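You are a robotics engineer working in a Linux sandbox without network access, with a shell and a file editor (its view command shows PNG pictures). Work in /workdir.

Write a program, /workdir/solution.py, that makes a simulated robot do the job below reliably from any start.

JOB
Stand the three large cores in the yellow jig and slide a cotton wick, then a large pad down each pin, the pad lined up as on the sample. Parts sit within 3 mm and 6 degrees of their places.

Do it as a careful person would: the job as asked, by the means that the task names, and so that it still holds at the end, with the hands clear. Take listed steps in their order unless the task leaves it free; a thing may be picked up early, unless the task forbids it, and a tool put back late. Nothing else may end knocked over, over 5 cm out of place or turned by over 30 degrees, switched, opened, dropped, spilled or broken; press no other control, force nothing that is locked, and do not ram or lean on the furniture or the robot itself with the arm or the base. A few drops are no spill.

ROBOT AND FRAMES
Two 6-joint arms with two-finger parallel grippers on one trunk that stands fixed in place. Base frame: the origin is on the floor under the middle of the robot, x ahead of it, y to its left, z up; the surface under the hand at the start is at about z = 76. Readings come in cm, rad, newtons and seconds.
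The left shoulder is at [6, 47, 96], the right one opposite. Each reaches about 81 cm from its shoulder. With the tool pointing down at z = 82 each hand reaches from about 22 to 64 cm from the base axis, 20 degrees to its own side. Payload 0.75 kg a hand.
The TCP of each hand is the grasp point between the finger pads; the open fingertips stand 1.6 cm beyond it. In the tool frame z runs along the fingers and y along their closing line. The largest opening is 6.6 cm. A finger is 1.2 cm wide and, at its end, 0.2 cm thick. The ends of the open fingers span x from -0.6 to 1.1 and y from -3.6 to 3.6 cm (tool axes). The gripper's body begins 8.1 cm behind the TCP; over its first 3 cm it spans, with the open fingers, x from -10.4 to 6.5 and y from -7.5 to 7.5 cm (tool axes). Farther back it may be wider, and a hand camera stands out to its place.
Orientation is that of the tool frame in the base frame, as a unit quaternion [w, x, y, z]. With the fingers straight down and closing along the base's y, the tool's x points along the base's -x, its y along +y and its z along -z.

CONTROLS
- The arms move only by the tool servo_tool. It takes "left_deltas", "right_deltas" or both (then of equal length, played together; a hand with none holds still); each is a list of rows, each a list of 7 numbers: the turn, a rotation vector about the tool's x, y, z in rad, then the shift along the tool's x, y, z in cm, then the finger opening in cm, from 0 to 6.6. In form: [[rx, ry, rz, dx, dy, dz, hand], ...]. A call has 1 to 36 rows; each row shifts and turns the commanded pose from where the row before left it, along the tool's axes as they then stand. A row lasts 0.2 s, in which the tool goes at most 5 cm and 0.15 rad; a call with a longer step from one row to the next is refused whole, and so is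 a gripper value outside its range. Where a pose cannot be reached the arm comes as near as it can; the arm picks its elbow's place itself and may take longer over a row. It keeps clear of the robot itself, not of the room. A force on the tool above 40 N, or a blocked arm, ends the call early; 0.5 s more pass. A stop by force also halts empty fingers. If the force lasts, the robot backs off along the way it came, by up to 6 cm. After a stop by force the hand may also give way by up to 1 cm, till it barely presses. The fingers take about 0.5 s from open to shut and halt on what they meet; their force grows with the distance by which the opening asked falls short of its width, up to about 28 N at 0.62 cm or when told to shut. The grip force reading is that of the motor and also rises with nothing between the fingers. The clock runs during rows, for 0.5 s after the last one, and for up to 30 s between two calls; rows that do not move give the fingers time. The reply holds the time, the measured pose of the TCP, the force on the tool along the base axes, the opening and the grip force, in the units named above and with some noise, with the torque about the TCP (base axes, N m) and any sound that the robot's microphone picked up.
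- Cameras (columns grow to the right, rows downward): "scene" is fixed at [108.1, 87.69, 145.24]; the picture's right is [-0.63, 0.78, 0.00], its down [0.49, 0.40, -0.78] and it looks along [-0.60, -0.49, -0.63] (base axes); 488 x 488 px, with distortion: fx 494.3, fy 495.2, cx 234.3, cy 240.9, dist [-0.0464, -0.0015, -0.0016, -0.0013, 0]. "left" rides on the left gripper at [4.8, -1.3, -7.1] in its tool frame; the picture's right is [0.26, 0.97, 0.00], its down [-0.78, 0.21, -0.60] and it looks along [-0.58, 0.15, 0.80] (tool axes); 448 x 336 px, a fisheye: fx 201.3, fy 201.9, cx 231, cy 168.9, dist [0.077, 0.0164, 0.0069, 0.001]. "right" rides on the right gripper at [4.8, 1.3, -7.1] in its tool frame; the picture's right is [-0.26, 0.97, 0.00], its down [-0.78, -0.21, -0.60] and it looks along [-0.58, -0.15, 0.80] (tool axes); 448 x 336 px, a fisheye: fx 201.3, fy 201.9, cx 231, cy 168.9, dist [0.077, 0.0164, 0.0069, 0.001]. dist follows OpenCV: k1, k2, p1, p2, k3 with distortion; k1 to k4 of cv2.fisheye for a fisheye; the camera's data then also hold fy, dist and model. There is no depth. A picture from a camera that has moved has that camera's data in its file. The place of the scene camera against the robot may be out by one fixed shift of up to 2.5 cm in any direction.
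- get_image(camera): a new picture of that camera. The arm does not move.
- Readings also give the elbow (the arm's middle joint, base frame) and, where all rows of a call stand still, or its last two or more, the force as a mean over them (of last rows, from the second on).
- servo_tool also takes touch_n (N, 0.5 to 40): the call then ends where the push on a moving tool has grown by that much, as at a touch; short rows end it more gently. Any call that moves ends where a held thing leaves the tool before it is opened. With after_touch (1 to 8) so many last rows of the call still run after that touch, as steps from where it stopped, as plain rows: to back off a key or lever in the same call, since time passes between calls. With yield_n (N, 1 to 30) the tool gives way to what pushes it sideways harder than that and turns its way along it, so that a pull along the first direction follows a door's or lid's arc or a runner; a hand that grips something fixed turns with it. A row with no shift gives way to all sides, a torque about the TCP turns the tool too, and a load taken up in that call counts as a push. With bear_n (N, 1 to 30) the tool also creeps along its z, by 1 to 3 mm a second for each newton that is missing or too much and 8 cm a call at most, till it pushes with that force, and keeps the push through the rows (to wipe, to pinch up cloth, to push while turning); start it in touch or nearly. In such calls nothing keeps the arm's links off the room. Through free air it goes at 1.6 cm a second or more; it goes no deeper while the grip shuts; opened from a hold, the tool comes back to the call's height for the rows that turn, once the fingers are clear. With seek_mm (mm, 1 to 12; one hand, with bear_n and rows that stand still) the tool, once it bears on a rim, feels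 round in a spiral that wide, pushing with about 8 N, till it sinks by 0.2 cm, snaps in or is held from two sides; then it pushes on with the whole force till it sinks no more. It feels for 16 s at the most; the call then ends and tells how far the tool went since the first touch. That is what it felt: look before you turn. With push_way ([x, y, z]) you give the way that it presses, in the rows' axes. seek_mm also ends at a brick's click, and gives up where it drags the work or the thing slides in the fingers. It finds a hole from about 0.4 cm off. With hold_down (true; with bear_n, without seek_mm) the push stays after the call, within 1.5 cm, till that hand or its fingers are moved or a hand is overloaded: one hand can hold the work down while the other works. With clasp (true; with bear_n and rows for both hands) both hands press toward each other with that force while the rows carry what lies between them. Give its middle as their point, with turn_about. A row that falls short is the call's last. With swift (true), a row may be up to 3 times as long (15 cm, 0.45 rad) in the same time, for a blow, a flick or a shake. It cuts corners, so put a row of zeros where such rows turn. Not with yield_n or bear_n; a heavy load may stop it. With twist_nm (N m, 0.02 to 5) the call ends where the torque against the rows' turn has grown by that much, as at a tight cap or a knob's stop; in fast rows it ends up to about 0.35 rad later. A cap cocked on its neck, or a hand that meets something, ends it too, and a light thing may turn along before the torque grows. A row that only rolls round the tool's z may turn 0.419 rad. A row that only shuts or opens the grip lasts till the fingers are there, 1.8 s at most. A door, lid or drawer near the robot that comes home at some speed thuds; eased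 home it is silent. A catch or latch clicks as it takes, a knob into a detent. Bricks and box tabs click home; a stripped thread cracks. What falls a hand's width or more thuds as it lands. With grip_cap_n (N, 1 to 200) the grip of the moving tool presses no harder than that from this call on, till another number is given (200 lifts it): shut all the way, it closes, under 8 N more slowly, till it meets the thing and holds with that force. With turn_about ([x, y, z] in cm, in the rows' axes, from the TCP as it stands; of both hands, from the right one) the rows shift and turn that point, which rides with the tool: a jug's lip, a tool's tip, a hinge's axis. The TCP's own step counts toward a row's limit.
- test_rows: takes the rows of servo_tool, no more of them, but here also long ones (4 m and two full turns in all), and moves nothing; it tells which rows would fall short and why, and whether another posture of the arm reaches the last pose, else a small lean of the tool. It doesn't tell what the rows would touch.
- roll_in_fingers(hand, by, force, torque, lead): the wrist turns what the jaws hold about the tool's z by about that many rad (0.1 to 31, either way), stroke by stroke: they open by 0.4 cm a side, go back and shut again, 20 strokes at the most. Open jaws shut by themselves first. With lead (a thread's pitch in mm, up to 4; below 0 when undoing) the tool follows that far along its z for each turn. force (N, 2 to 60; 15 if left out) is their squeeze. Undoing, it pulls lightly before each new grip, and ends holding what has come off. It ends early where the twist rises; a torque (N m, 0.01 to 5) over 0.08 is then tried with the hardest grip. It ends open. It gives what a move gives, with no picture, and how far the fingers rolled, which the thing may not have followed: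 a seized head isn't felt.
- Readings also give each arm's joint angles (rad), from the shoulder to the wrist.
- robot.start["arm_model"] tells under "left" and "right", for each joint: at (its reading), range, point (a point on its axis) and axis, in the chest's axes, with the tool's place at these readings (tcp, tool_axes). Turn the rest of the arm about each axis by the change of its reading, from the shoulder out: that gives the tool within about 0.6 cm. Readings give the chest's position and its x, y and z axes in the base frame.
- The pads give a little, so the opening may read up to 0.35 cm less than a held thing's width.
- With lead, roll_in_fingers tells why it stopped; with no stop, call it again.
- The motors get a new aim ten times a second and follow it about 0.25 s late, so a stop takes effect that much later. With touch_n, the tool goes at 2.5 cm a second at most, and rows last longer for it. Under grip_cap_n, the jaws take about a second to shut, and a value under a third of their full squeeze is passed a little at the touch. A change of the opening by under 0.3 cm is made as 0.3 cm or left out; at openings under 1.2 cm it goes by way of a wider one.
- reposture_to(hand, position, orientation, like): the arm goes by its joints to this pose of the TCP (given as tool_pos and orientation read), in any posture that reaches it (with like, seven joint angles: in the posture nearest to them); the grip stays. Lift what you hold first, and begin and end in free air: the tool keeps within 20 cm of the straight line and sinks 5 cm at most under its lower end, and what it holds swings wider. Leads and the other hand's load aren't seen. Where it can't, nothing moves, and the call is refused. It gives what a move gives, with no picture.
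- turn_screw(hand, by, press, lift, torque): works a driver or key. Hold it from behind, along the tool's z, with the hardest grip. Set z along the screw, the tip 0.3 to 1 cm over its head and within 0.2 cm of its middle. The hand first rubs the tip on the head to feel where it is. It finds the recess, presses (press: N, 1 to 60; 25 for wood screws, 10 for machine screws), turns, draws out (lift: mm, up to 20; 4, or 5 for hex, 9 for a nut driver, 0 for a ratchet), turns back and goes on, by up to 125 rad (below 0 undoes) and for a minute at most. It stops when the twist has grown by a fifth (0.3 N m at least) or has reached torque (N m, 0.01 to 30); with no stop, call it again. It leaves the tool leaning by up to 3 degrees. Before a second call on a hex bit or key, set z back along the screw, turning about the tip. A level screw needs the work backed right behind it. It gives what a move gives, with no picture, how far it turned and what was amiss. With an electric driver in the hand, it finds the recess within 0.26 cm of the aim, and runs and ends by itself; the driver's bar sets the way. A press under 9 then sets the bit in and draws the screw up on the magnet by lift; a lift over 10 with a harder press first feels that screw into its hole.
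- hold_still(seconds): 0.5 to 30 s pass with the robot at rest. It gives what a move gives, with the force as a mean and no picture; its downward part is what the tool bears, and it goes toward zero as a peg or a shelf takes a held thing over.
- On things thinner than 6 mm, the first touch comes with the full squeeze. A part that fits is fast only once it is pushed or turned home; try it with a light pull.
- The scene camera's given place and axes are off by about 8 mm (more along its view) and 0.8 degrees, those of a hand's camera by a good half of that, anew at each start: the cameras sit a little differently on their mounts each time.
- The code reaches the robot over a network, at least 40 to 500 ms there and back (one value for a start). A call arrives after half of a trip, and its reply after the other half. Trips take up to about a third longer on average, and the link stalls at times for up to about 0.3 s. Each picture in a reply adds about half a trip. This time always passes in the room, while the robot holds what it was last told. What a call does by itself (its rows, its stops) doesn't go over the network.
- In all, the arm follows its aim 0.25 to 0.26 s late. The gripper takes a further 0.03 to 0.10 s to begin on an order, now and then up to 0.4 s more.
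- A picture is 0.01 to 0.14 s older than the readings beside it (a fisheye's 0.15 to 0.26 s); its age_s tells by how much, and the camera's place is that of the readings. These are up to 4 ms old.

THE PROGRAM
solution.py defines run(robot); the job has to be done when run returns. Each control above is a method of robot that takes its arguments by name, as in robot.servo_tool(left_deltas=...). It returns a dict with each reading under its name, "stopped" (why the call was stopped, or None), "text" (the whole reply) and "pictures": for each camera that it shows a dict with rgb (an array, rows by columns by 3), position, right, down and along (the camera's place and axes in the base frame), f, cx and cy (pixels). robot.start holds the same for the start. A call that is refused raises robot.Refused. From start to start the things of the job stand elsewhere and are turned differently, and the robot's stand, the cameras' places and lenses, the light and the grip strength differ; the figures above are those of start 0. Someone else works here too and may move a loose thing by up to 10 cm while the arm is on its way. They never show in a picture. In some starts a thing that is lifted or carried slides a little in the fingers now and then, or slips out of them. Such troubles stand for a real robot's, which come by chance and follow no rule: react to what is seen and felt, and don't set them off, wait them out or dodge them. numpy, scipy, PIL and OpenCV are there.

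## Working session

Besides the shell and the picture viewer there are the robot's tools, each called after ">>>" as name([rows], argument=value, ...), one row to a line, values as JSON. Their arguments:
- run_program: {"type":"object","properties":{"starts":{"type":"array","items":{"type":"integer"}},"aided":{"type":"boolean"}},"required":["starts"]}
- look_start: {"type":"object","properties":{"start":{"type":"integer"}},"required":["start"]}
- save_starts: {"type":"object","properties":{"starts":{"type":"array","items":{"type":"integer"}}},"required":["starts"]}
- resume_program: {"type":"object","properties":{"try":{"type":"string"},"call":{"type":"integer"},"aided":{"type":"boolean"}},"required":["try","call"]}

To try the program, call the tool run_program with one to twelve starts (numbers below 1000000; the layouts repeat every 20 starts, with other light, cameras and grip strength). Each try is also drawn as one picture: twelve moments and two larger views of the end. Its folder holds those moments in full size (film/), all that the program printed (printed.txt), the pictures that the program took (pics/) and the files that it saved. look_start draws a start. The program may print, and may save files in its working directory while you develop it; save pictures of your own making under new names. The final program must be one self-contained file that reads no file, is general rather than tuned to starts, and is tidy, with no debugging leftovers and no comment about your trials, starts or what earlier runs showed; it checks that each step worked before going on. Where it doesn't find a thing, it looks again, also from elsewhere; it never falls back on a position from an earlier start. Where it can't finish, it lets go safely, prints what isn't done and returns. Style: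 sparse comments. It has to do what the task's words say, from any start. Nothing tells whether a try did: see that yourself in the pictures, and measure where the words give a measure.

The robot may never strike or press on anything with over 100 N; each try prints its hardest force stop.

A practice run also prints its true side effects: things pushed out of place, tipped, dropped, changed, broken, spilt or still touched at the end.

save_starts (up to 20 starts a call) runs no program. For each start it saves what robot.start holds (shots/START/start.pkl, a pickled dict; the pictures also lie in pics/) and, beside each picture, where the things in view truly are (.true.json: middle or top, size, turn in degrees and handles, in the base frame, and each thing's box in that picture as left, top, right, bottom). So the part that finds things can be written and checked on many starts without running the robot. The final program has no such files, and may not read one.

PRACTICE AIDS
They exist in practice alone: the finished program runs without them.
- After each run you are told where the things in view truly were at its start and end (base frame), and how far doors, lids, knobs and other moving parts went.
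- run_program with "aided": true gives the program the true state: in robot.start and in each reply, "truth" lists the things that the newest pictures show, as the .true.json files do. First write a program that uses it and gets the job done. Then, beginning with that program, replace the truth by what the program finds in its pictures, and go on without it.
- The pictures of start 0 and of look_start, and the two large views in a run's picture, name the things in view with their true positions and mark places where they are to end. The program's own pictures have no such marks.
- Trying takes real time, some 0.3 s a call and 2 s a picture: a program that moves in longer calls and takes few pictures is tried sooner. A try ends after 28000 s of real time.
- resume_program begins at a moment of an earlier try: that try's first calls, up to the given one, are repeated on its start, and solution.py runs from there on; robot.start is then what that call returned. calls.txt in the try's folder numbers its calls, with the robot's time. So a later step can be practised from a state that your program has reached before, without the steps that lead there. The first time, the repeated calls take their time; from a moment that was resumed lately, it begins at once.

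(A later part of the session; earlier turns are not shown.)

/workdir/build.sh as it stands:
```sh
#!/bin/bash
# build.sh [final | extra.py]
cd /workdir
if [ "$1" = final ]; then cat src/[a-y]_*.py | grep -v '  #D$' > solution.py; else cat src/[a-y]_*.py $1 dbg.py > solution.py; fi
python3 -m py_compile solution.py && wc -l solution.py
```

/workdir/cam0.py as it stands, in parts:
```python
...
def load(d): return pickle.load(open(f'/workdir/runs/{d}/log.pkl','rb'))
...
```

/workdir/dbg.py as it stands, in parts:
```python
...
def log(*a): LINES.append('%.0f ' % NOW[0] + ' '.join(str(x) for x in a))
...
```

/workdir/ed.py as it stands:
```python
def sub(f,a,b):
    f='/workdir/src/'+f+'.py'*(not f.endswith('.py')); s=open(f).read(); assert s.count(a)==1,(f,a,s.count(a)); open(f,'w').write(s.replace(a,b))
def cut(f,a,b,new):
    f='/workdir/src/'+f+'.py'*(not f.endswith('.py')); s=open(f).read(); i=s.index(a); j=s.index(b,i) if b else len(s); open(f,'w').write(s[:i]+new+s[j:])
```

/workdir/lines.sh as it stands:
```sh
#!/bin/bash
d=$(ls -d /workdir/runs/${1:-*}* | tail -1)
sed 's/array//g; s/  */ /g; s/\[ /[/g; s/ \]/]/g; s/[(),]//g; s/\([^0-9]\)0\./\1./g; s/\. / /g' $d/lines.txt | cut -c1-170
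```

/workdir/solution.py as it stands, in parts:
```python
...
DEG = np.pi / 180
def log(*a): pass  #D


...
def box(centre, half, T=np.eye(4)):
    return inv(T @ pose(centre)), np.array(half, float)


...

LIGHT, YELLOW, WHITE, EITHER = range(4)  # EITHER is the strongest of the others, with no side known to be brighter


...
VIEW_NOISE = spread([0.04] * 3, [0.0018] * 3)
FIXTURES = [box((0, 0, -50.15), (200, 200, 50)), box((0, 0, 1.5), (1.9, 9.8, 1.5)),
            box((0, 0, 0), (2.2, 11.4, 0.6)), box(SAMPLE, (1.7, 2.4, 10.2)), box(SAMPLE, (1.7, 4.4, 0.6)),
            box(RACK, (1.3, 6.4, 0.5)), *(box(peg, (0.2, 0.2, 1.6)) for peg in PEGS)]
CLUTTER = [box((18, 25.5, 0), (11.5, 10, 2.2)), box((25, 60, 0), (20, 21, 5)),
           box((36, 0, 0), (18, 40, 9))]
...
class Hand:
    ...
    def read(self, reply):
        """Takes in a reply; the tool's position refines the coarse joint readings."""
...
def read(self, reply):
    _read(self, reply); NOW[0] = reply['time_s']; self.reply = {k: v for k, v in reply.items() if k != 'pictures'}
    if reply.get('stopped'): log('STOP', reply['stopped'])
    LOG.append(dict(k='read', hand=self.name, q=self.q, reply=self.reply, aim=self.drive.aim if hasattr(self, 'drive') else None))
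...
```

```bash
cd /workdir && ./lines.sh 024_start29 | head -150
```

```text
34 sightings 6
80 sightings 6
80 locate wick [7 11 1] sup .89 n 148 moved [.01 -.02 .04 -.7 .3 -.] true [-  .02 -.04] 0 1 -90
80 locate wick [7 11 1] sup .87 n 150 moved [.03 -.02 .02 -.5 .2 -.] true [-.02 .02 -.02] 0 1 -90
80 locate wick [2 8 1] sup .93 n 150 moved [.01 -.01 .04 .1 .3 .] true [  .01 -.04] 0 0 90
80 core [.96 [-10.9 4.1] [-.02 .01 .02] 85 85 0 .93 [-7.6 19.1] [.01 -.02 -.06] 85 85 0 .91 [-.2 28.5] [.07 .06 .04] 85 86 0]
80 pad [.97 [1.3 -16.7] [.08 .01 -.06] 90 90 1 .94 [-11.2 -23.3] [-.01 -.01 -.08] 90 90 0 .92 [-7.9 -16.2] [.04 -.04 -.13] 90 89 -1]
80 CHECKPOINT 27 cpu 27
80 MOVE core left [-.2 28.5] 4.4 55t 6.6 
115 locate core [12] sup .99 n 93 moved [.07 -.04 .01 .7 -.6 -.1] true [  .1  .03] 85 85 0
115 locate core [12] sup .95 n 93 moved [-.04 -.13 -.01 .2 1 .2] true [.05 .11 -.04] 85 86 0
119 locate core [12 13] sup .96 n 186 moved [.08 -.03 .02 .5 -.7 -.2] true [-.01 .08 .02] 85 85 0
123 settle [-.02 .02 -.02 -  -.]
123 locate core [12 13 14] sup .91 n 273 moved [.01 .01 -.01 -.2 .4 -.1] true [-.03 .07 .03] 85 86 0
126 grip 4.34 22.7 [ .2 -.2]
129 track 15 sup .88 n 72 4.34 22.8
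129 in hand [.43 -.02 .76] [-.04 -.02 .01 1.2 -.3 -1.5] [-.22 .07 -.04] 85 86 0
129 TROUBLE the core cannot be fitted as it is held
139 track 16 sup .95 n 73 4.34 23.1
139 in hand [.43 -.02 .75] [-.03 -.02 - 1.1 -.2 -1.5] [.07   .03] 85 85 0
150 locate core [17] sup 1.00 n 93 moved [.05 -.03 .02 -.3 .9 -.2] true [.15 -.07 .03] 85 85 0
150 CHECKPOINT 46 cpu 32
150 MOVE core left [-1 30.] 4.4 40t 6.6 
155 locate core [18] sup .99 n 89 moved [-.02 .08 .01 -.1 .3 .] true [.17 -.16 .02] 85 85 0
158 locate core [18 19] sup .99 n 172 moved [- .07 - -.2 .2 -.] true [.15 -.14 .04] 85 86 0
162 settle [-.13 -.03 -.02 .02 - .]
164 settle [.14 -.03 .03 .01 - .02]
166 settle [.02 -.03 .02 .01 - .01]
166 locate core [18 19 20] sup .95 n 240 moved [.01 -.01 -.02 - - -.] true [.14 -.13 .05] 85 86 0
169 grip 4.34 22.6 [.4 -.5 -.4]
172 track 21 sup .75 n 53 4.34 22.5
172 in hand [.46 -.01 .81] [-.02 -.01 .03 -.4 -.1 .1] [.12 -.09 .13] 85 85 0
172 vantage .0 3.0 .73
181 track 22 sup .98 n 54 4.34 23.1
181 in hand [.47 -.01 .8] [-.01 -.01 .03 -.5 - .1] [-  .05 -.15] 1 0 0
181 vantage -3.0 3.0 .86
185 track 23 sup 1.00 n 53 4.34 22.7
185 in hand [.48 -.01 .8] [- -.01 .03 -.5 .1 .1] [.04 .08 -.14] 0 0 1
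185 station sup .97 n 180 [-.01 -.07 .01  .2 .]
190 settle [.02 -.01 .12  .01 -.01]
192 settle [-.07 .11 -.02 .02 -.01 -.]
193 settle [-.03 .02 .01 .01  .]
193 track 24 sup 1.00 n 53 4.34 22.3
193 in hand [.48 -.01 .8] [-.01 -.01 .03 -.4  .] [.07 .12 -.19] 0 0 0
193 over [.01 -.05 .43 -.1 .3 .2]
197 dipped [-.08 .02 -1.27 .3 .3 -.1] [.2  -1.4]
200 down -.15 [.02 -.02 .12 -.3 -.3 .1] [4.8 -5.7 -1.6] 4.34 22.1
204 locate core [25] sup .99 n 67 moved [-.05 -.1 .2  .3 .] true [.05 .1  -.25] 0 0 0
204 misfit [.11 .2 .28 .04]
204 CHECKPOINT 70 cpu 36
204 MOVE core left [-10.9 4.1] 3.8 80d [-13 6.] 
216 locate core [26] sup .91 n 94 moved [.04 -.01 .02 -.1 .6 .1] true [-.06 .02 -.] 85 86 -1
216 locate core [26] sup .00 n 0 moved [     .] true [.01 -.02 -.06] 85 85 0
216 locate pad [26] sup 1.00 n 30 moved [.06 .03 -.01 .4 .3 .4] true [-.02 -.08 -.12] 90 89 -1
220 locate core [26 27] sup .92 n 187 moved [.02 .01 .03  .6 .] true [-.04 -.01 -.01] 85 86 0
224 settle [.1 -.05 .04 .01 -.01 -.01]
224 locate core [26 27 28] sup .86 n 279 moved [- -.03 .05 -.1 .3 .1] true [-.03 .02 -.06] 85 86 -1
227 grip 3.6 23.0 [2.8 -3.7 .5]
236 track 29 sup .96 n 79 3.6 22.5
236 in hand [-2.83 -.01 .48] [-.07 -.01 -.02 .6 -.3 .2] [-.06 .09 -.04] 85 85 0
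246 locate core [30] sup 1.00 n 93 moved [.02 - .06 - .5 -.3] true [-.02 .1  -.01] 85 85 0
246 CHECKPOINT 85 cpu 41
246 MOVE core right [-13 6.] 4.4 55t -6.6 
259 locate core [31] sup .91 n 96 moved [-.05 .06 .01 -.6 -.1 .1] true [.03 .04 -.03] 85 84 0
259 locate core [31] sup .81 n 83 moved [-.01 -.06 -.01 -.4 -.7 .2] true [.02 .04 -.04] 85 85 0
259 locate pad [31] sup .00 n 0 moved [ -  - - .] true [.08 .01 -.06] 90 90 1
259 locate pad [31] sup .00 n 0 moved [  -  - .] true [-.01 -.01 -.08] 90 90 0
259 locate pad [31] sup .00 n 0 moved [   -  .] true [.04 -.04 -.13] 90 89 -1
263 locate core [31 32] sup .90 n 189 moved [-.06 .06 .05 -.9 -.4 .1] true [.04 .04 -.06] 85 84 0
267 settle [.04 .06 .05 .01  .]
267 locate core [31 32 33] sup .76 n 280 moved [- - -.04 .6 -.3 .1] true [.05 .05 -.03] 85 85 0
270 grip 4.34 22.8 [-.7 -.6 .3]
273 track 34 sup .92 n 77 4.34 23.4
273 in hand [.65 .02 .83] [.04 .02 -.06 -.8 -.2 .7] [  .01 -.06] 85 86 -1
273 vantage .0 3.0 .65
281 track 35 sup .92 n 77 4.34 22.7
281 in hand [.66 .02 .81] [.05 .02 -.08 -.8 - .9] [.08 .02 -.08] 0 0 1
281 vantage .0 3.0 .76
285 track 36 sup .92 n 77 4.34 22.5
285 in hand [.67 .01 .81] [.06 .01 -.08 -.7  .9] [.03 .05 -.04] 0 0 1
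285 station sup .97 n 115 [-.02 .02 -.01 .1 .1 .1]
289 settle [- -.1 .16 .01 - .]
290 settle [.07 .14 -.04 .03  .]
292 settle [.09 .13 - .02 - -.01]
294 settle [.13 .13 .02 .02 -.01 -.01]
296 settle [- .07 .01  -.01 -.03]
296 track 37 sup .96 n 77 4.34 23.1
296 in hand [.67 .01 .81] [.06 .01 -.07 -.5 .1 .8] [.06 .04 -.07] 0 0 0
296 over [.05 .15 .42 .2  -.3]
300 dipped [.41 .08 -.17 .1 -1.1 .2] [1.4 4 2.8]
302 vantage .0 3.0 .65
305 track 38 sup .81 n 77 4.34 22.7
305 in hand [.65 .03 .87] [.04 .03 -.01 .5 -.3 1.2] [-.02 .02 .06] 5 1 -1
305 vantage .0 3.0 .76
309 track 39 sup .77 n 78 4.34 22.3
309 in hand [.65 .01 .85] [.04 .01 -.03 .5 -3 .8] [-.02 .05 .] 5 2 -1
309 station sup .96 n 107 [-.03 .05  -.1  .1]
313 settle [-.21 .05 .16 - - .01]
315 settle [-.11 .16 .02  - -.01]
317 settle [-.05 -.13 -.04 .01 - -.03]
319 settle [.02 .09 .01 -.01 -.02 -.01]
319 track 40 sup .85 n 78 4.34 23.1
319 in hand [.69 .02 .81] [.08 .02 -.08 -.9 -5 .9] [.09 .03 -.03] 2 2 0
319 settle [-.16 .03 .03 .1 .01 -.08]
322 settle [-.07 -.07 -.08 .07 .07 -.04]
324 settle [.1 .08 .1 .04 .04 -.05]
326 settle [-.05 -.06 -.02 .05 .04 -.03]
328 settle [.04 .02 .02 .03 .02 -.03]
328 track 41 sup .96 n 79 4.34 22.4
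328 in hand [.69 .01 .81] [.08 .01 -.08 -.8 -5 .8] [.1  .02 .01] 1 1 0
328 over [.08 .1 .44 -.4 .6 -.5]
332 dipped [.44 .07 -.19 .2 -.9 -.2] [-3.5 -5 4.6]
334 vantage -3.0 3.0 .57
337 track 42 sup .78 n 80 4.34 22.7
337 in hand [.67 .01 .85] [.06 .01 -.04 -.6 -5.2 .9] [.11 .01 .03] 5 0 0
337 vantage .0 3.0 .65
341 track 43 sup .85 n 80 4.34 22.7
341 in hand [.63 .02 .91] [.03 .02 .02 .3 -5.5 1.1] [.02 .04 .] 5 1 -1
341 station sup .94 n 105 [-.04 .05 -.01 .1 .1 .2]
344 settle [-.15 -.26 .16 -.01 .01 -.01]
346 settle [-.08 -.04 -.03 .01 .02 -.01]
348 settle [-.11 -.02 -.03 .01 .01 -.02]
350 settle [-.05 .06 - .01  -.01]
350 track 44 sup .83 n 81 4.34 22.4
350 in hand [.65 -.01 .89] [.04 -.01 - .7 -8.4 .5] [.06   .04] 5 3 -2
350 settle [-.3 .06 .01 .16 .02 .02]
353 settle [-.03 - .01 .11 .01 -.]
355 settle [.15 -.03 .02 .05 .02 -.01]
357 settle [-.05 -.1 -.04 .06 .03 .]
359 settle [.01 -.02 - .05 .03 .01]
359 track 45 sup .96 n 81 4.34 22.1
359 in hand [.7 .01 .82] [.09 .01 -.07 -.7 -9.8 .7] [.06 -.02 -.01] 3 3 0
359 over [-.01 .08 .47 -1.2 2.3 -1.2]
363 dipped [.27 .02 -1.18 .1 - -.1] [1.3 5.1 -2.6]
365 down -.15 [.28 .04 .71 -.2 -.5 -.1] [-6.5 -9.1 8.8] 4.34 22.7
370 down -.15 [.28 .01 .68 - -.4 .] [-4.4 -6.6 6.4] 4.34 22.5
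374 down -.15 [.26 .02 .63  -.3 -.2] [-1.5  7.5] 4.34 22.6
378 down -.15 [.25  .67 .3 -.4 -.2] [-3.1 -3 4.4] 4.34 22.2
383 down -.15 [.25  .66 .2 -.4 -.1] [-4.3 -3.1 9.2] 4.34 22.4
387 locate core [46] sup .93 n 73 moved [-.13 -.05 - .1 .2 -.1] true [.13 .05 -.05] 0 0 0
387 misfit [.14 - .23 .09]
387 CHECKPOINT 150 cpu 48
387 MOVE core left [-7.6 19.1] 4.4 95d [-10 18.] 
403 locate core [47] sup .97 n 94 moved [-.09 .02 -.07 -.6 .5 -.1] true [.1  -.04 .01] 85 86 0
406 locate core [47 48] sup .95 n 187 moved [-.08  -.09 -.4 .4 -.1] true [.09 -.02 .03] 85 86 0
410 settle [.07 .01 -.02  - .01]
410 locate core [47 48 49] sup .93 n 278 moved [ -.01 .01 -.4 .1 .] true [.09 -.02 .02] 85 86 0
414 grip 4.34 22.5 [.7 -.4 -.3]
424 track 50 sup .97 n 80 4.34 22.2
424 in hand [.11 - .85] [-.04 -  -1 -.5 -.1] [.05 .08 .04] 85 84 0
```

```bash
cd /workdir && ./lines.sh 024_start29 | grep -n -B6 -A8 'STOP' | cut -c1-140 | head -90; for s in 25 32; do echo == $s; ./lines.sh 024_start$s | grep -E 'misfit|INSPECT|TROUBLE|MOVE pad' ; done; echo == 39;  ./lines.sh 024_start39 | grep -E 'misfit|INSPECT|TROUBLE|MOVE'
```

```text
287-703 settle [.1 .18 .03 .01 .01 .]
288-705 settle [-.14 -.23 -.06 -.04 -.01 .]
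289-707 settle [.09 .13 .02 .01 .02 -.]
290-709 settle [-.07 -.06 -.01 -.02 -.01 .01]
291-709 locate pad [84 85 86] sup .86 n 181 moved [ -.01 .01 -.2 .2 -.2] true [.1  .04 -.1] 90 87 0
292-713 grip 3.38 4.7 [1.6 1.6 -.1]
293:714 STOP stopped in row 1 right hand: the held thing left the tool; the commanded pose is now the measured one
294:717 STOP stopped in row 3 right hand: the held thing left the tool; the commanded pose is now the measured one
295:719 STOP stopped in row 2 right hand: the held thing left the tool; the commanded pose is now the measured one
296-722 track 87 sup .88 n 40 3.32 3.3
297-722 in hand [.38 - .9] [-.08 - -.06 -.2 .5 .2] [-.04 .03 -.15] 91 89 0
298-722 vantage -3.0 3.0 .87
299:725 STOP stopped in row 3 right hand: the held thing left the tool; the commanded pose is now the measured one
300:729 STOP stopped in row 4 right hand: the held thing left the tool; the commanded pose is now the measured one
301:732 STOP stopped in row 3 right hand: the held thing left the tool; the commanded pose is now the measured one
302:737 STOP stopped in row 5 right hand: the held thing left the tool; the commanded pose is now the measured one
303-737 TROUBLE the right arm stopped in row 5 right hand: the held thing left the tool; the commanded pose is now the measured one
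304:739 STOP stopped in row 6 right hand: the held thing left the tool; the commanded pose is now the measured one
305:741 STOP stopped in row 3 right hand: the held thing left the tool; the commanded pose is now the measured one
306:743 STOP stopped in row 3 right hand: the held thing left the tool; the commanded pose is now the measured one
307:747 STOP stopped in row 4 right hand: the held thing left the tool; the commanded pose is now the measured one
308:750 STOP stopped in row 4 right hand: the held thing left the tool; the commanded pose is now the measured one
309-750 TROUBLE the right arm stopped in row 4 right hand: the held thing left the tool; the commanded pose is now the measured one
310:752 STOP stopped in row 3 right hand: the held thing left the tool; the commanded pose is now the measured one
311:756 STOP stopped in row 4 right hand: the held thing left the tool; the commanded pose is now the measured one
312:760 STOP stopped in row 4 right hand: the held thing left the tool; the commanded pose is now the measured one
313:761 STOP stopped in row 2 right hand: the held thing left the tool; the commanded pose is now the measured one
314:765 STOP stopped in row 2 right hand: the held thing left the tool; the commanded pose is now the measured one
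315:768 STOP stopped in row 3 right hand: the held thing left the tool; the commanded pose is now the measured one
316-771 track 88 sup .85 n 40 3.32 3.8
317-771 in hand [.38 - .9] [-.08 - -.06 -.6 .5 .2] [-.01 .03 -.18] 92 90 0
318:774 STOP stopped in row 3 right hand: the held thing left the tool; the commanded pose is now the measured one
319:778 STOP stopped in row 3 right hand: the held thing left the tool; the commanded pose is now the measured one
320:781 STOP stopped in row 3 right hand: the held thing left the tool; the commanded pose is now the measured one
321:784 STOP stopped in row 4 right hand: the held thing left the tool; the commanded pose is now the measured one
322-784 TROUBLE the right arm stopped in row 4 right hand: the held thing left the tool; the commanded pose is now the measured one
323:786 STOP stopped in row 2 right hand: the held thing left the tool; the commanded pose is now the measured one
324:789 STOP stopped in row 5 right hand: the held thing left the tool; the commanded pose is now the measured one
325-804 track 89 sup .81 n 42 3.32 2.9
326-804 in hand [.38 - .91] [-.08 - -.04 -1.5 .9 -.2] [-.1    -.13] 92 90 1
327:808 STOP stopped in row 6 right hand: the held thing left the tool; the commanded pose is now the measured one
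328:811 STOP stopped in row 4 right hand: the held thing left the tool; the commanded pose is now the measured one
329:813 STOP stopped in row 3 right hand: the held thing left the tool; the commanded pose is now the measured one
330:817 STOP stopped in row 4 right hand: the held thing left the tool; the commanded pose is now the measured one
331:820 STOP stopped in row 1 right hand: the held thing left the tool; the commanded pose is now the measured one
332-828 locate pad [90] sup 1.00 n 64 moved [.04 .03 .03 -1 -.1 -.1] true [-.04 -.03 -.08] 90 89 0
333-828 CHECKPOINT 343 cpu 83
334-828 MOVE pad right [-4 -27.] 4.4 60t -6.6 
335-835 locate pad [91] sup 1.00 n 73 moved [-.1 .03  -2.2 1.6 .7] true [.06 -.05 -.08] 90 90 -1
336-838 locate pad [91 92] sup .97 n 158 moved [-.06 .01 -.03 -3.1 2.4 .3] true [.02 -.04 -.05] 90 90 0
337-842 settle [-.02 .07 -.04 - -.01 .01]
338-842 locate pad [91 92 93] sup .97 n 236 moved [.03 -.01 -.02 -.5 .4 .1] true [-.01 -.02 -.03] 90 90 0
339-846 grip 3.44 4.3 [.8 .5 1.]
--
425-1053 CHECKPOINT 435 cpu 103
426-1053 MOVE pad left [-15.9 -5.8] 4.4 65t 6.6 
427-1067 locate pad [120] sup .97 n 73 moved [.05 -.02 .07 -1.9 1.6 .9] true [-.03 -.02 -.15] 90 89 0
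428-1071 locate pad [120 121] sup .82 n 158 moved [.06 .04 .03 -2.5 2.3 1.2] true [-.04 -.08 -.11] 90 90 -1
429-1075 settle [-.01 .04 .06 -.01 .01 -.]
430-1075 locate pad [120 121 122] sup .85 n 226 moved [-.01 -.04 .01 -.8 .2 -.4] true [-.03 -.04 -.12] 90 90 0
431:1080 STOP stopped in row 3 left hand: the held thing left the tool; the commanded pose is now the measured one
432-1080 grip 3.29 3.5 [.4 -.7 .3]
433-1083 track 123 sup .89 n 64 3.29 3.3
434-1083 in hand [.25 .01 1.04] [- .01 -.04 -.2 .3 -.3] [-.03 -.06 -.1] 90 90 0
435-1083 vantage 2.5 2.0 1.14
436-1092 track 124 sup .89 n 64 3.29 3.8
437-1092 in hand [.26 .01 1.04] [.01 .01 -.04 -.4 .4 -.6] [-.03 .15 .08] 179 1 -1
438-1092 vantage 2.5 .0 .9
439-1096 track 125 sup .91 n 64 3.29 3.5
== 25
156 misfit [.05 .06 .34 .1]
216 misfit [.08 -.16 .6 1.35]
322 misfit [.05 -.08 .94 .42]
379 misfit [.03  .29 .03]
433 misfit [.3 -.1 .12 .03]
496 misfit [.14 -.6 .54 .18]
496 MOVE pad right [-5.3 -21.5] 4.4 40t -6.6 
571 misfit [.03 -.08 .4 11.06]
571 MOVE pad left [ -6.6] 2.5 20d -6.6 ADJUST
623 misfit [.32 .05 .54 .25]
623 MOVE pad right [-15.9 -15.7] 4.4 75d [-16 -15.] 
668 MOVE pad left [-16.2 -15.] 4.4 40t 6.6 
699 TROUBLE the pad has left the fingers
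729 MOVE pad left [-16.2 -15.2] 4.4 45t 6.6 
813 misfit [.1 -.11 1.13 3.98]
813 MOVE pad left [-.1 6.6] 2.5 0d 6.6 ADJUST
847 misfit [.23 .05 .55 1.54]
847 MOVE pad right [-15.9 -25.2] 4.4 75d [-16 -15.] 
891 MOVE pad left [-16.2 -15.1] 4.4 55t .0 
963 misfit [.06 -.03 1.77 1.74]
967 INSPECT [.15 -.02 1.69 .19]
972 INSPECT [.15  1.45 5.16]
972 TROUBLE a pad has shifted on its pin
972 MOVE pad left [- -.1] 2.5 0d .0 ADJUST
1011 misfit [.19 .03 .85 1.]
1015 INSPECT [.11 .07 1.03 2.32]
1019 INSPECT [.24 .01 1.01 3.43]
1022 INSPECT [.18 -.1 1.27 2.53]
== 32
149 misfit [.03 -.01 .95 1.23]
245 misfit [.11 -.07 2.14 8.65]
268 misfit [.11 .12 .61 .07]
391 misfit [.08 -.04 .2 .87]
444 misfit [.1 -.03 .78 .17]
497 misfit [.05 -.03 .69 .03]
552 misfit [.01 .05 .41 .14]
552 MOVE pad right [7 -20.1] 4.4 130d -6.6 
610 misfit [.07 .09 1.18 .31]
610 MOVE pad right [-5.1 -22.2] 4.4 55t .0 
672 misfit [.05 - .82 5.3]
672 MOVE pad right [- .] 2.5 20d .0 ADJUST
698 misfit [.18 .01 2.45 2.24]
698 MOVE pad right [-15.7 -17.4] 4.4 45t 6.6 
752 misfit [.05  .69 .63]
757 INSPECT [.21 .16 1.53 2.4]
760 INSPECT [.19 .08 1.06 5.74]
760 TROUBLE a pad has shifted on its pin
760 MOVE pad right [-.1 .2] 2.5 20d .0 ADJUST
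789 misfit [.1 .04 1.44 .06]
792 INSPECT [.16 .08 1.14 .47]
795 INSPECT [.1 .06 1.92 .33]
799 INSPECT [.17 .1 1.31 .24]
== 39
69 MOVE core left [-13.3 21.] 4.4 55t 6.6 
118 TROUBLE the left arm stopped in row 6 left hand: the held thing left the tool; the commanded pose is now the measured one
134 MOVE core left [-3.2 31.5] 4.4 65d 6.6 
197 misfit [.09 -.02 .84 .96]
197 MOVE core left [-9.6 11.3] 4.4 90t [-10 9.] 
240 MOVE core left [-9.9 9.] 4.4 45t .0 
285 misfit [.07 .09 .53 .07]
285 MOVE core left [-13.3 17.5] 4.4 75t [-16 6.] 
321 MOVE core right [-15.9 6.1] 4.4 50t -6.6 
373 misfit [.09 .06 .38 .61]
373 MOVE wick left [-10.5 -4.5] .8 32d .0 
428 misfit [.02 .08 .28 .23]
428 MOVE wick left [-10.5 -.9] .8 25d 6.6 
472 misfit [.12 .02 1 .08]
472 MOVE wick right [-10.5 -8.1] .8 32d -6.6 
524 misfit [.04 .01 .55 .]
524 MOVE pad left [-6.7 .5] 4.4 130t 6.6 
593 misfit [ -.02 1.1 17.08]
593 MOVE pad left [- 6.6] 2.5 20t 6.6 ADJUST
620 misfit [.13 -.06 .83 .28]
620 MOVE pad right [-6.2 -20.3] 4.4 50t -6.6 
672 misfit [.08 .01 .75 4.35]
672 MOVE pad right [-.1 -6.6] 2.5 50d -6.6 ADJUST
698 misfit [.14 - .77 4.11]
698 TROUBLE a pad does not sit right yet
698 MOVE pad right [.1 -6.6] 2.5 50d -6.6 ADJUST
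727 misfit [.17 -.04 1.88 3.42]
727 TROUBLE a pad does not sit right yet
727 MOVE pad right [.1 -6.7] 2.5 50t -6.6 ADJUST
755 misfit [.17 .14 .67 .16]
755 MOVE pad right [-15.7 -21.1] 4.4 105t [-16 -6.] 
796 MOVE pad left [-15.9 -5.9] 4.4 130d .0 
851 misfit [.14 .03 .98 7.7]
851 MOVE pad left [ -.1] 2.5 40d .0 ADJUST
887 misfit [.17 .2 .7 2.03]
891 INSPECT [.19 .16 .78 .15]
894 INSPECT [.13 .04 .53 1.98]
897 INSPECT [.09 .18 .89 .81]
```

```bash
cd /workdir && cat ends.py; cat > t14.py <<'E'
import pickle,glob,sys,numpy as np
for d in sorted(glob.glob('runs/024_*')+glob.glob('runs/021_*')):
    L=pickle.load(open(d+'/log.pkl','rb'))
    tr={}
    for e in L:
        if e['k']=='pic' and e['truth']:
            for t in e['truth']:
                if t['name']=='large pad' and 82.7<t['centre'][2]<83.4 and (t['tilt']<10 or t['tilt']>170):
                    tr.setdefault(round(t['centre'][1]/3.3),[]).append((round(e['t']),round((t['yaw'])%180-90)))
    print(d)
    for k,v in tr.items():
        out=[];last=None
        for t,y in v:
            if y!=last: out.append('%d:%d'%(t,y))
            last=y
        print('   ',k,' '.join(out),'(end %d)'%v[-1][0])
E
python3 t14.py
```

```text
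exec(open('dev.py').read())
for d in sorted(glob.glob('/workdir/runs/%s*'%sys.argv[1])):
    run=os.path.basename(d); L=load_run(run); S=load_states(run); O=S[min(S)]['origin']; seen={}
    for e in L:
        for t in (e.get('truth') if e['k']=='pic' else e['reply'].get('truth') if e['k']=='read' else None) or []:
            p=np.array(t['centre'])-O
            if abs(p[0])<.7 and abs(p[1])<7.5 and t['name'] in('large core','cotton wick','large pad') and p[2]<7.6: seen[t['name'],round(p[1]/6.6)]=(p,t)
    print(run, ' | '.join('%s %d: %.1f %.1f z%.1f y%d t%s'%(n.split()[1],k,p[0],p[1]-6.6*k,p[2],t['yaw']%180,t.get('tilt')) for (n,k),(p,t) in sorted(seen.items()) if 'wick' not in n))
runs/021_start21
    -3 594:18 625:0 (end 754)
    1 682:2 (end 754)
    -1 744:1 (end 754)
runs/021_start23
    -3 522:-16 553:0 (end 797)
    -1 604:-14 633:-2 669:2 (end 797)
    1 760:-17 788:-2 (end 797)
runs/021_start24
    -3 604:-7 632:0 (end 840)
    -1 691:-3 718:0 (end 840)
    1 826:0 (end 840)
runs/021_start28
    -3 501:-12 534:2 (end 673)
    -1 584:0 (end 673)
    1 633:-14 662:0 (end 673)
runs/021_start30
    -3 538:-3 (end 826)
    1 650:-21 694:0 (end 826)
    -1 786:-3 818:1 (end 826)
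runs/021_start34
    -1 549:-14 588:1 (end 836)
    1 656:6 696:0 (end 836)
    3 795:-2 825:-1 (end 836)
runs/021_start36
    -3 588:3 (end 918)
    1 748:-6 777:-2 (end 918)
    -1 875:-4 907:-1 (end 918)
runs/021_start38
    -3 665:4 689:2 (end 1077)
    1 916:1 (end 1077)
    -1 1032:-13 1066:0 (end 1077)
runs/024_start20
    -3 608:0 (end 766)
    1 692:-1 (end 766)
    -1 755:0 (end 766)
runs/024_start22
    -6 716:8 740:1 (end 944)
    -2 798:-25 830:0 (end 944)
    -4 901:2 934:0 (end 944)
runs/024_start25
    0 571:12 620:-1 (end 1022)
    4 813:-4 847:-3 (end 1022)
    2 963:-4 1011:-2 (end 1022)
runs/024_start26
    -3 610:-2 (end 825)
    -1 668:4 693:3 (end 825)
    1 793:16 814:0 (end 825)
runs/024_start27
    -4 531:-1 (end 704)
    -2 587:-9 614:1 (end 704)
    0 663:-12 692:0 (end 704)
runs/024_start29
    -1 893:1 (end 1139)
    1 957:-6 995:1 (end 1139)
    3 1122:0 (end 1139)
runs/024_start31
    -1 577:-8 611:0 (end 857)
    3 664:-14 689:2 707:-2 (end 857)
    1 812:14 844:-1 (end 857)
runs/024_start32
    -3 610:1 (end 799)
    -1 672:4 786:2 (end 799)
    1 752:1 (end 799)
runs/024_start33
    -1 583:-1 (end 837)
    1 656:-4 690:0 (end 837)
    3 793:3 826:-1 (end 837)
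runs/024_start35
    2 567:2 599:-2 (end 925)
    4 722:-13 754:-2 (end 925)
    0 874:11 911:-1 (end 925)
runs/024_start37
    -1 646:-2 (end 971)
    3 756:-17 788:1 (end 971)
    1 914:-9 961:-2 (end 971)
runs/024_start39
    3 588:18 620:-1 (end 897)
    -1 672:5 693:4 722:3 755:-2 (end 897)
    1 851:-10 883:1 (end 897)
```

```bash
cd /workdir && cat > t15.py <<'E'
exec(open('ed.py').read())
sub('a_geom','def log(*a): pass  #D\n','def log(*a): pass  #D\n')
sub('b_vision','LIGHT, YELLOW, WHITE, EITHER = range(4)  # EITHER is the strongest of the others, with no side known to be brighter\n',
 '# Colour planes; EITHER is the strongest of the others, with no side known to be brighter.\nLIGHT, YELLOW, WHITE, EITHER = range(4)\n')
sub('c_hand','FIXTURES = [box(','# The table, the jig and its foot, the sample, and the wicks\' rack with its pegs.\nFIXTURES = [box(')
sub('c_hand','CLUTTER = [box(','# The back of the bench, where other things stand and the hands keep out.\nCLUTTER = [box(')
E
python3 t15.py && ./build.sh final && (python3 -m pyflakes solution.py 2>&1 | head; awk 'length>120' solution.py | wc -l; grep -n -E 'log\(|note\(|#D|checkpoint|truth|open\(|pickle' solution.py; python3 - <<'E'
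import ast,re,collections
s=open('/workdir/solution.py').read()
t=ast.parse(s)
names=collections.Counter(re.findall(r'[A-Za-z_]\w*',re.sub(r'(?s)""".*?"""','',s)))
for n in ast.walk(t):
    if isinstance(n,(ast.FunctionDef,ast.ClassDef)) and names[n.name]<2: print('unused def',n.name)
    if isinstance(n,ast.Name) and isinstance(n.ctx,ast.Store) and names[n.id]<2: print('unused name',n.id,n.lineno)
    if isinstance(n,ast.Attribute) and isinstance(n.ctx,ast.Store) and names[n.attr]<2: print('unused attr',n.attr,n.lineno)
for f in ast.walk(t):
    if isinstance(f,ast.FunctionDef):
        st={x.id for x in ast.walk(f) if isinstance(x,ast.Name) and isinstance(x.ctx,ast.Store)}|{a.arg for a in f.args.args}
        ld={x.id for x in ast.walk(f) if isinstance(x,ast.Name) and isinstance(x.ctx,ast.Load)}
        if st-ld-{'_','self'}: print(f.name,st-ld-{'_','self'})
print(len(re.findall(r'\n\n\n\n',s)))
E
grep -n -B2 -A1 '^# ------' solution.py | head -70)
```

```text
1686 solution.py
python3.13: No module named pyflakes
0
unused def run
0
24-
25-
26:# ---------------------------------------------------------------- poses
27-
--
87-
88-
89:# ---------------------------------------------------------------- arm geometry
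90-
--
163-
164-
165:# ---------------------------------------------------------------- pictures and outline fitting
166-
--
303-
304-
305:# ---------------------------------------------------------------- outlines
306-# An outline is a table of points, each with its tangent, its brighter side and a colour plane,
--
481-
482-
483:# ---------------------------------------------------------------- hands
484-
--
737-
738-
739:# ---------------------------------------------------------------- parts
740-
--
907-    return results
908-
909:# ---------------------------------------------------------------- moving about
910-
--
1157-        return best
1158-
1159:# ---------------------------------------------------------------- the job
1160-
```

```bash
cd /workdir && sed -i '1i\\' src/e_bench.py src/f_job.py && ./build.sh final && grep -n -B3 -E '^# -+ (moving about|the job)' solution.py && sed -n 14,26p solution.py && cp solution.py final_v1.py
```

```text
1688 solution.py
907-    return results
908-
909-
910:# ---------------------------------------------------------------- moving about
--
1158-        return best
1159-
1160-
1161:# ---------------------------------------------------------------- the job
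import numpy as np
from numpy.linalg import inv, norm
from scipy.spatial.transform import Rotation

X, Y, Z = np.eye(3)
DEG = np.pi / 180


class Trouble(Exception):
    """A step did not work."""


# ---------------------------------------------------------------- poses
```

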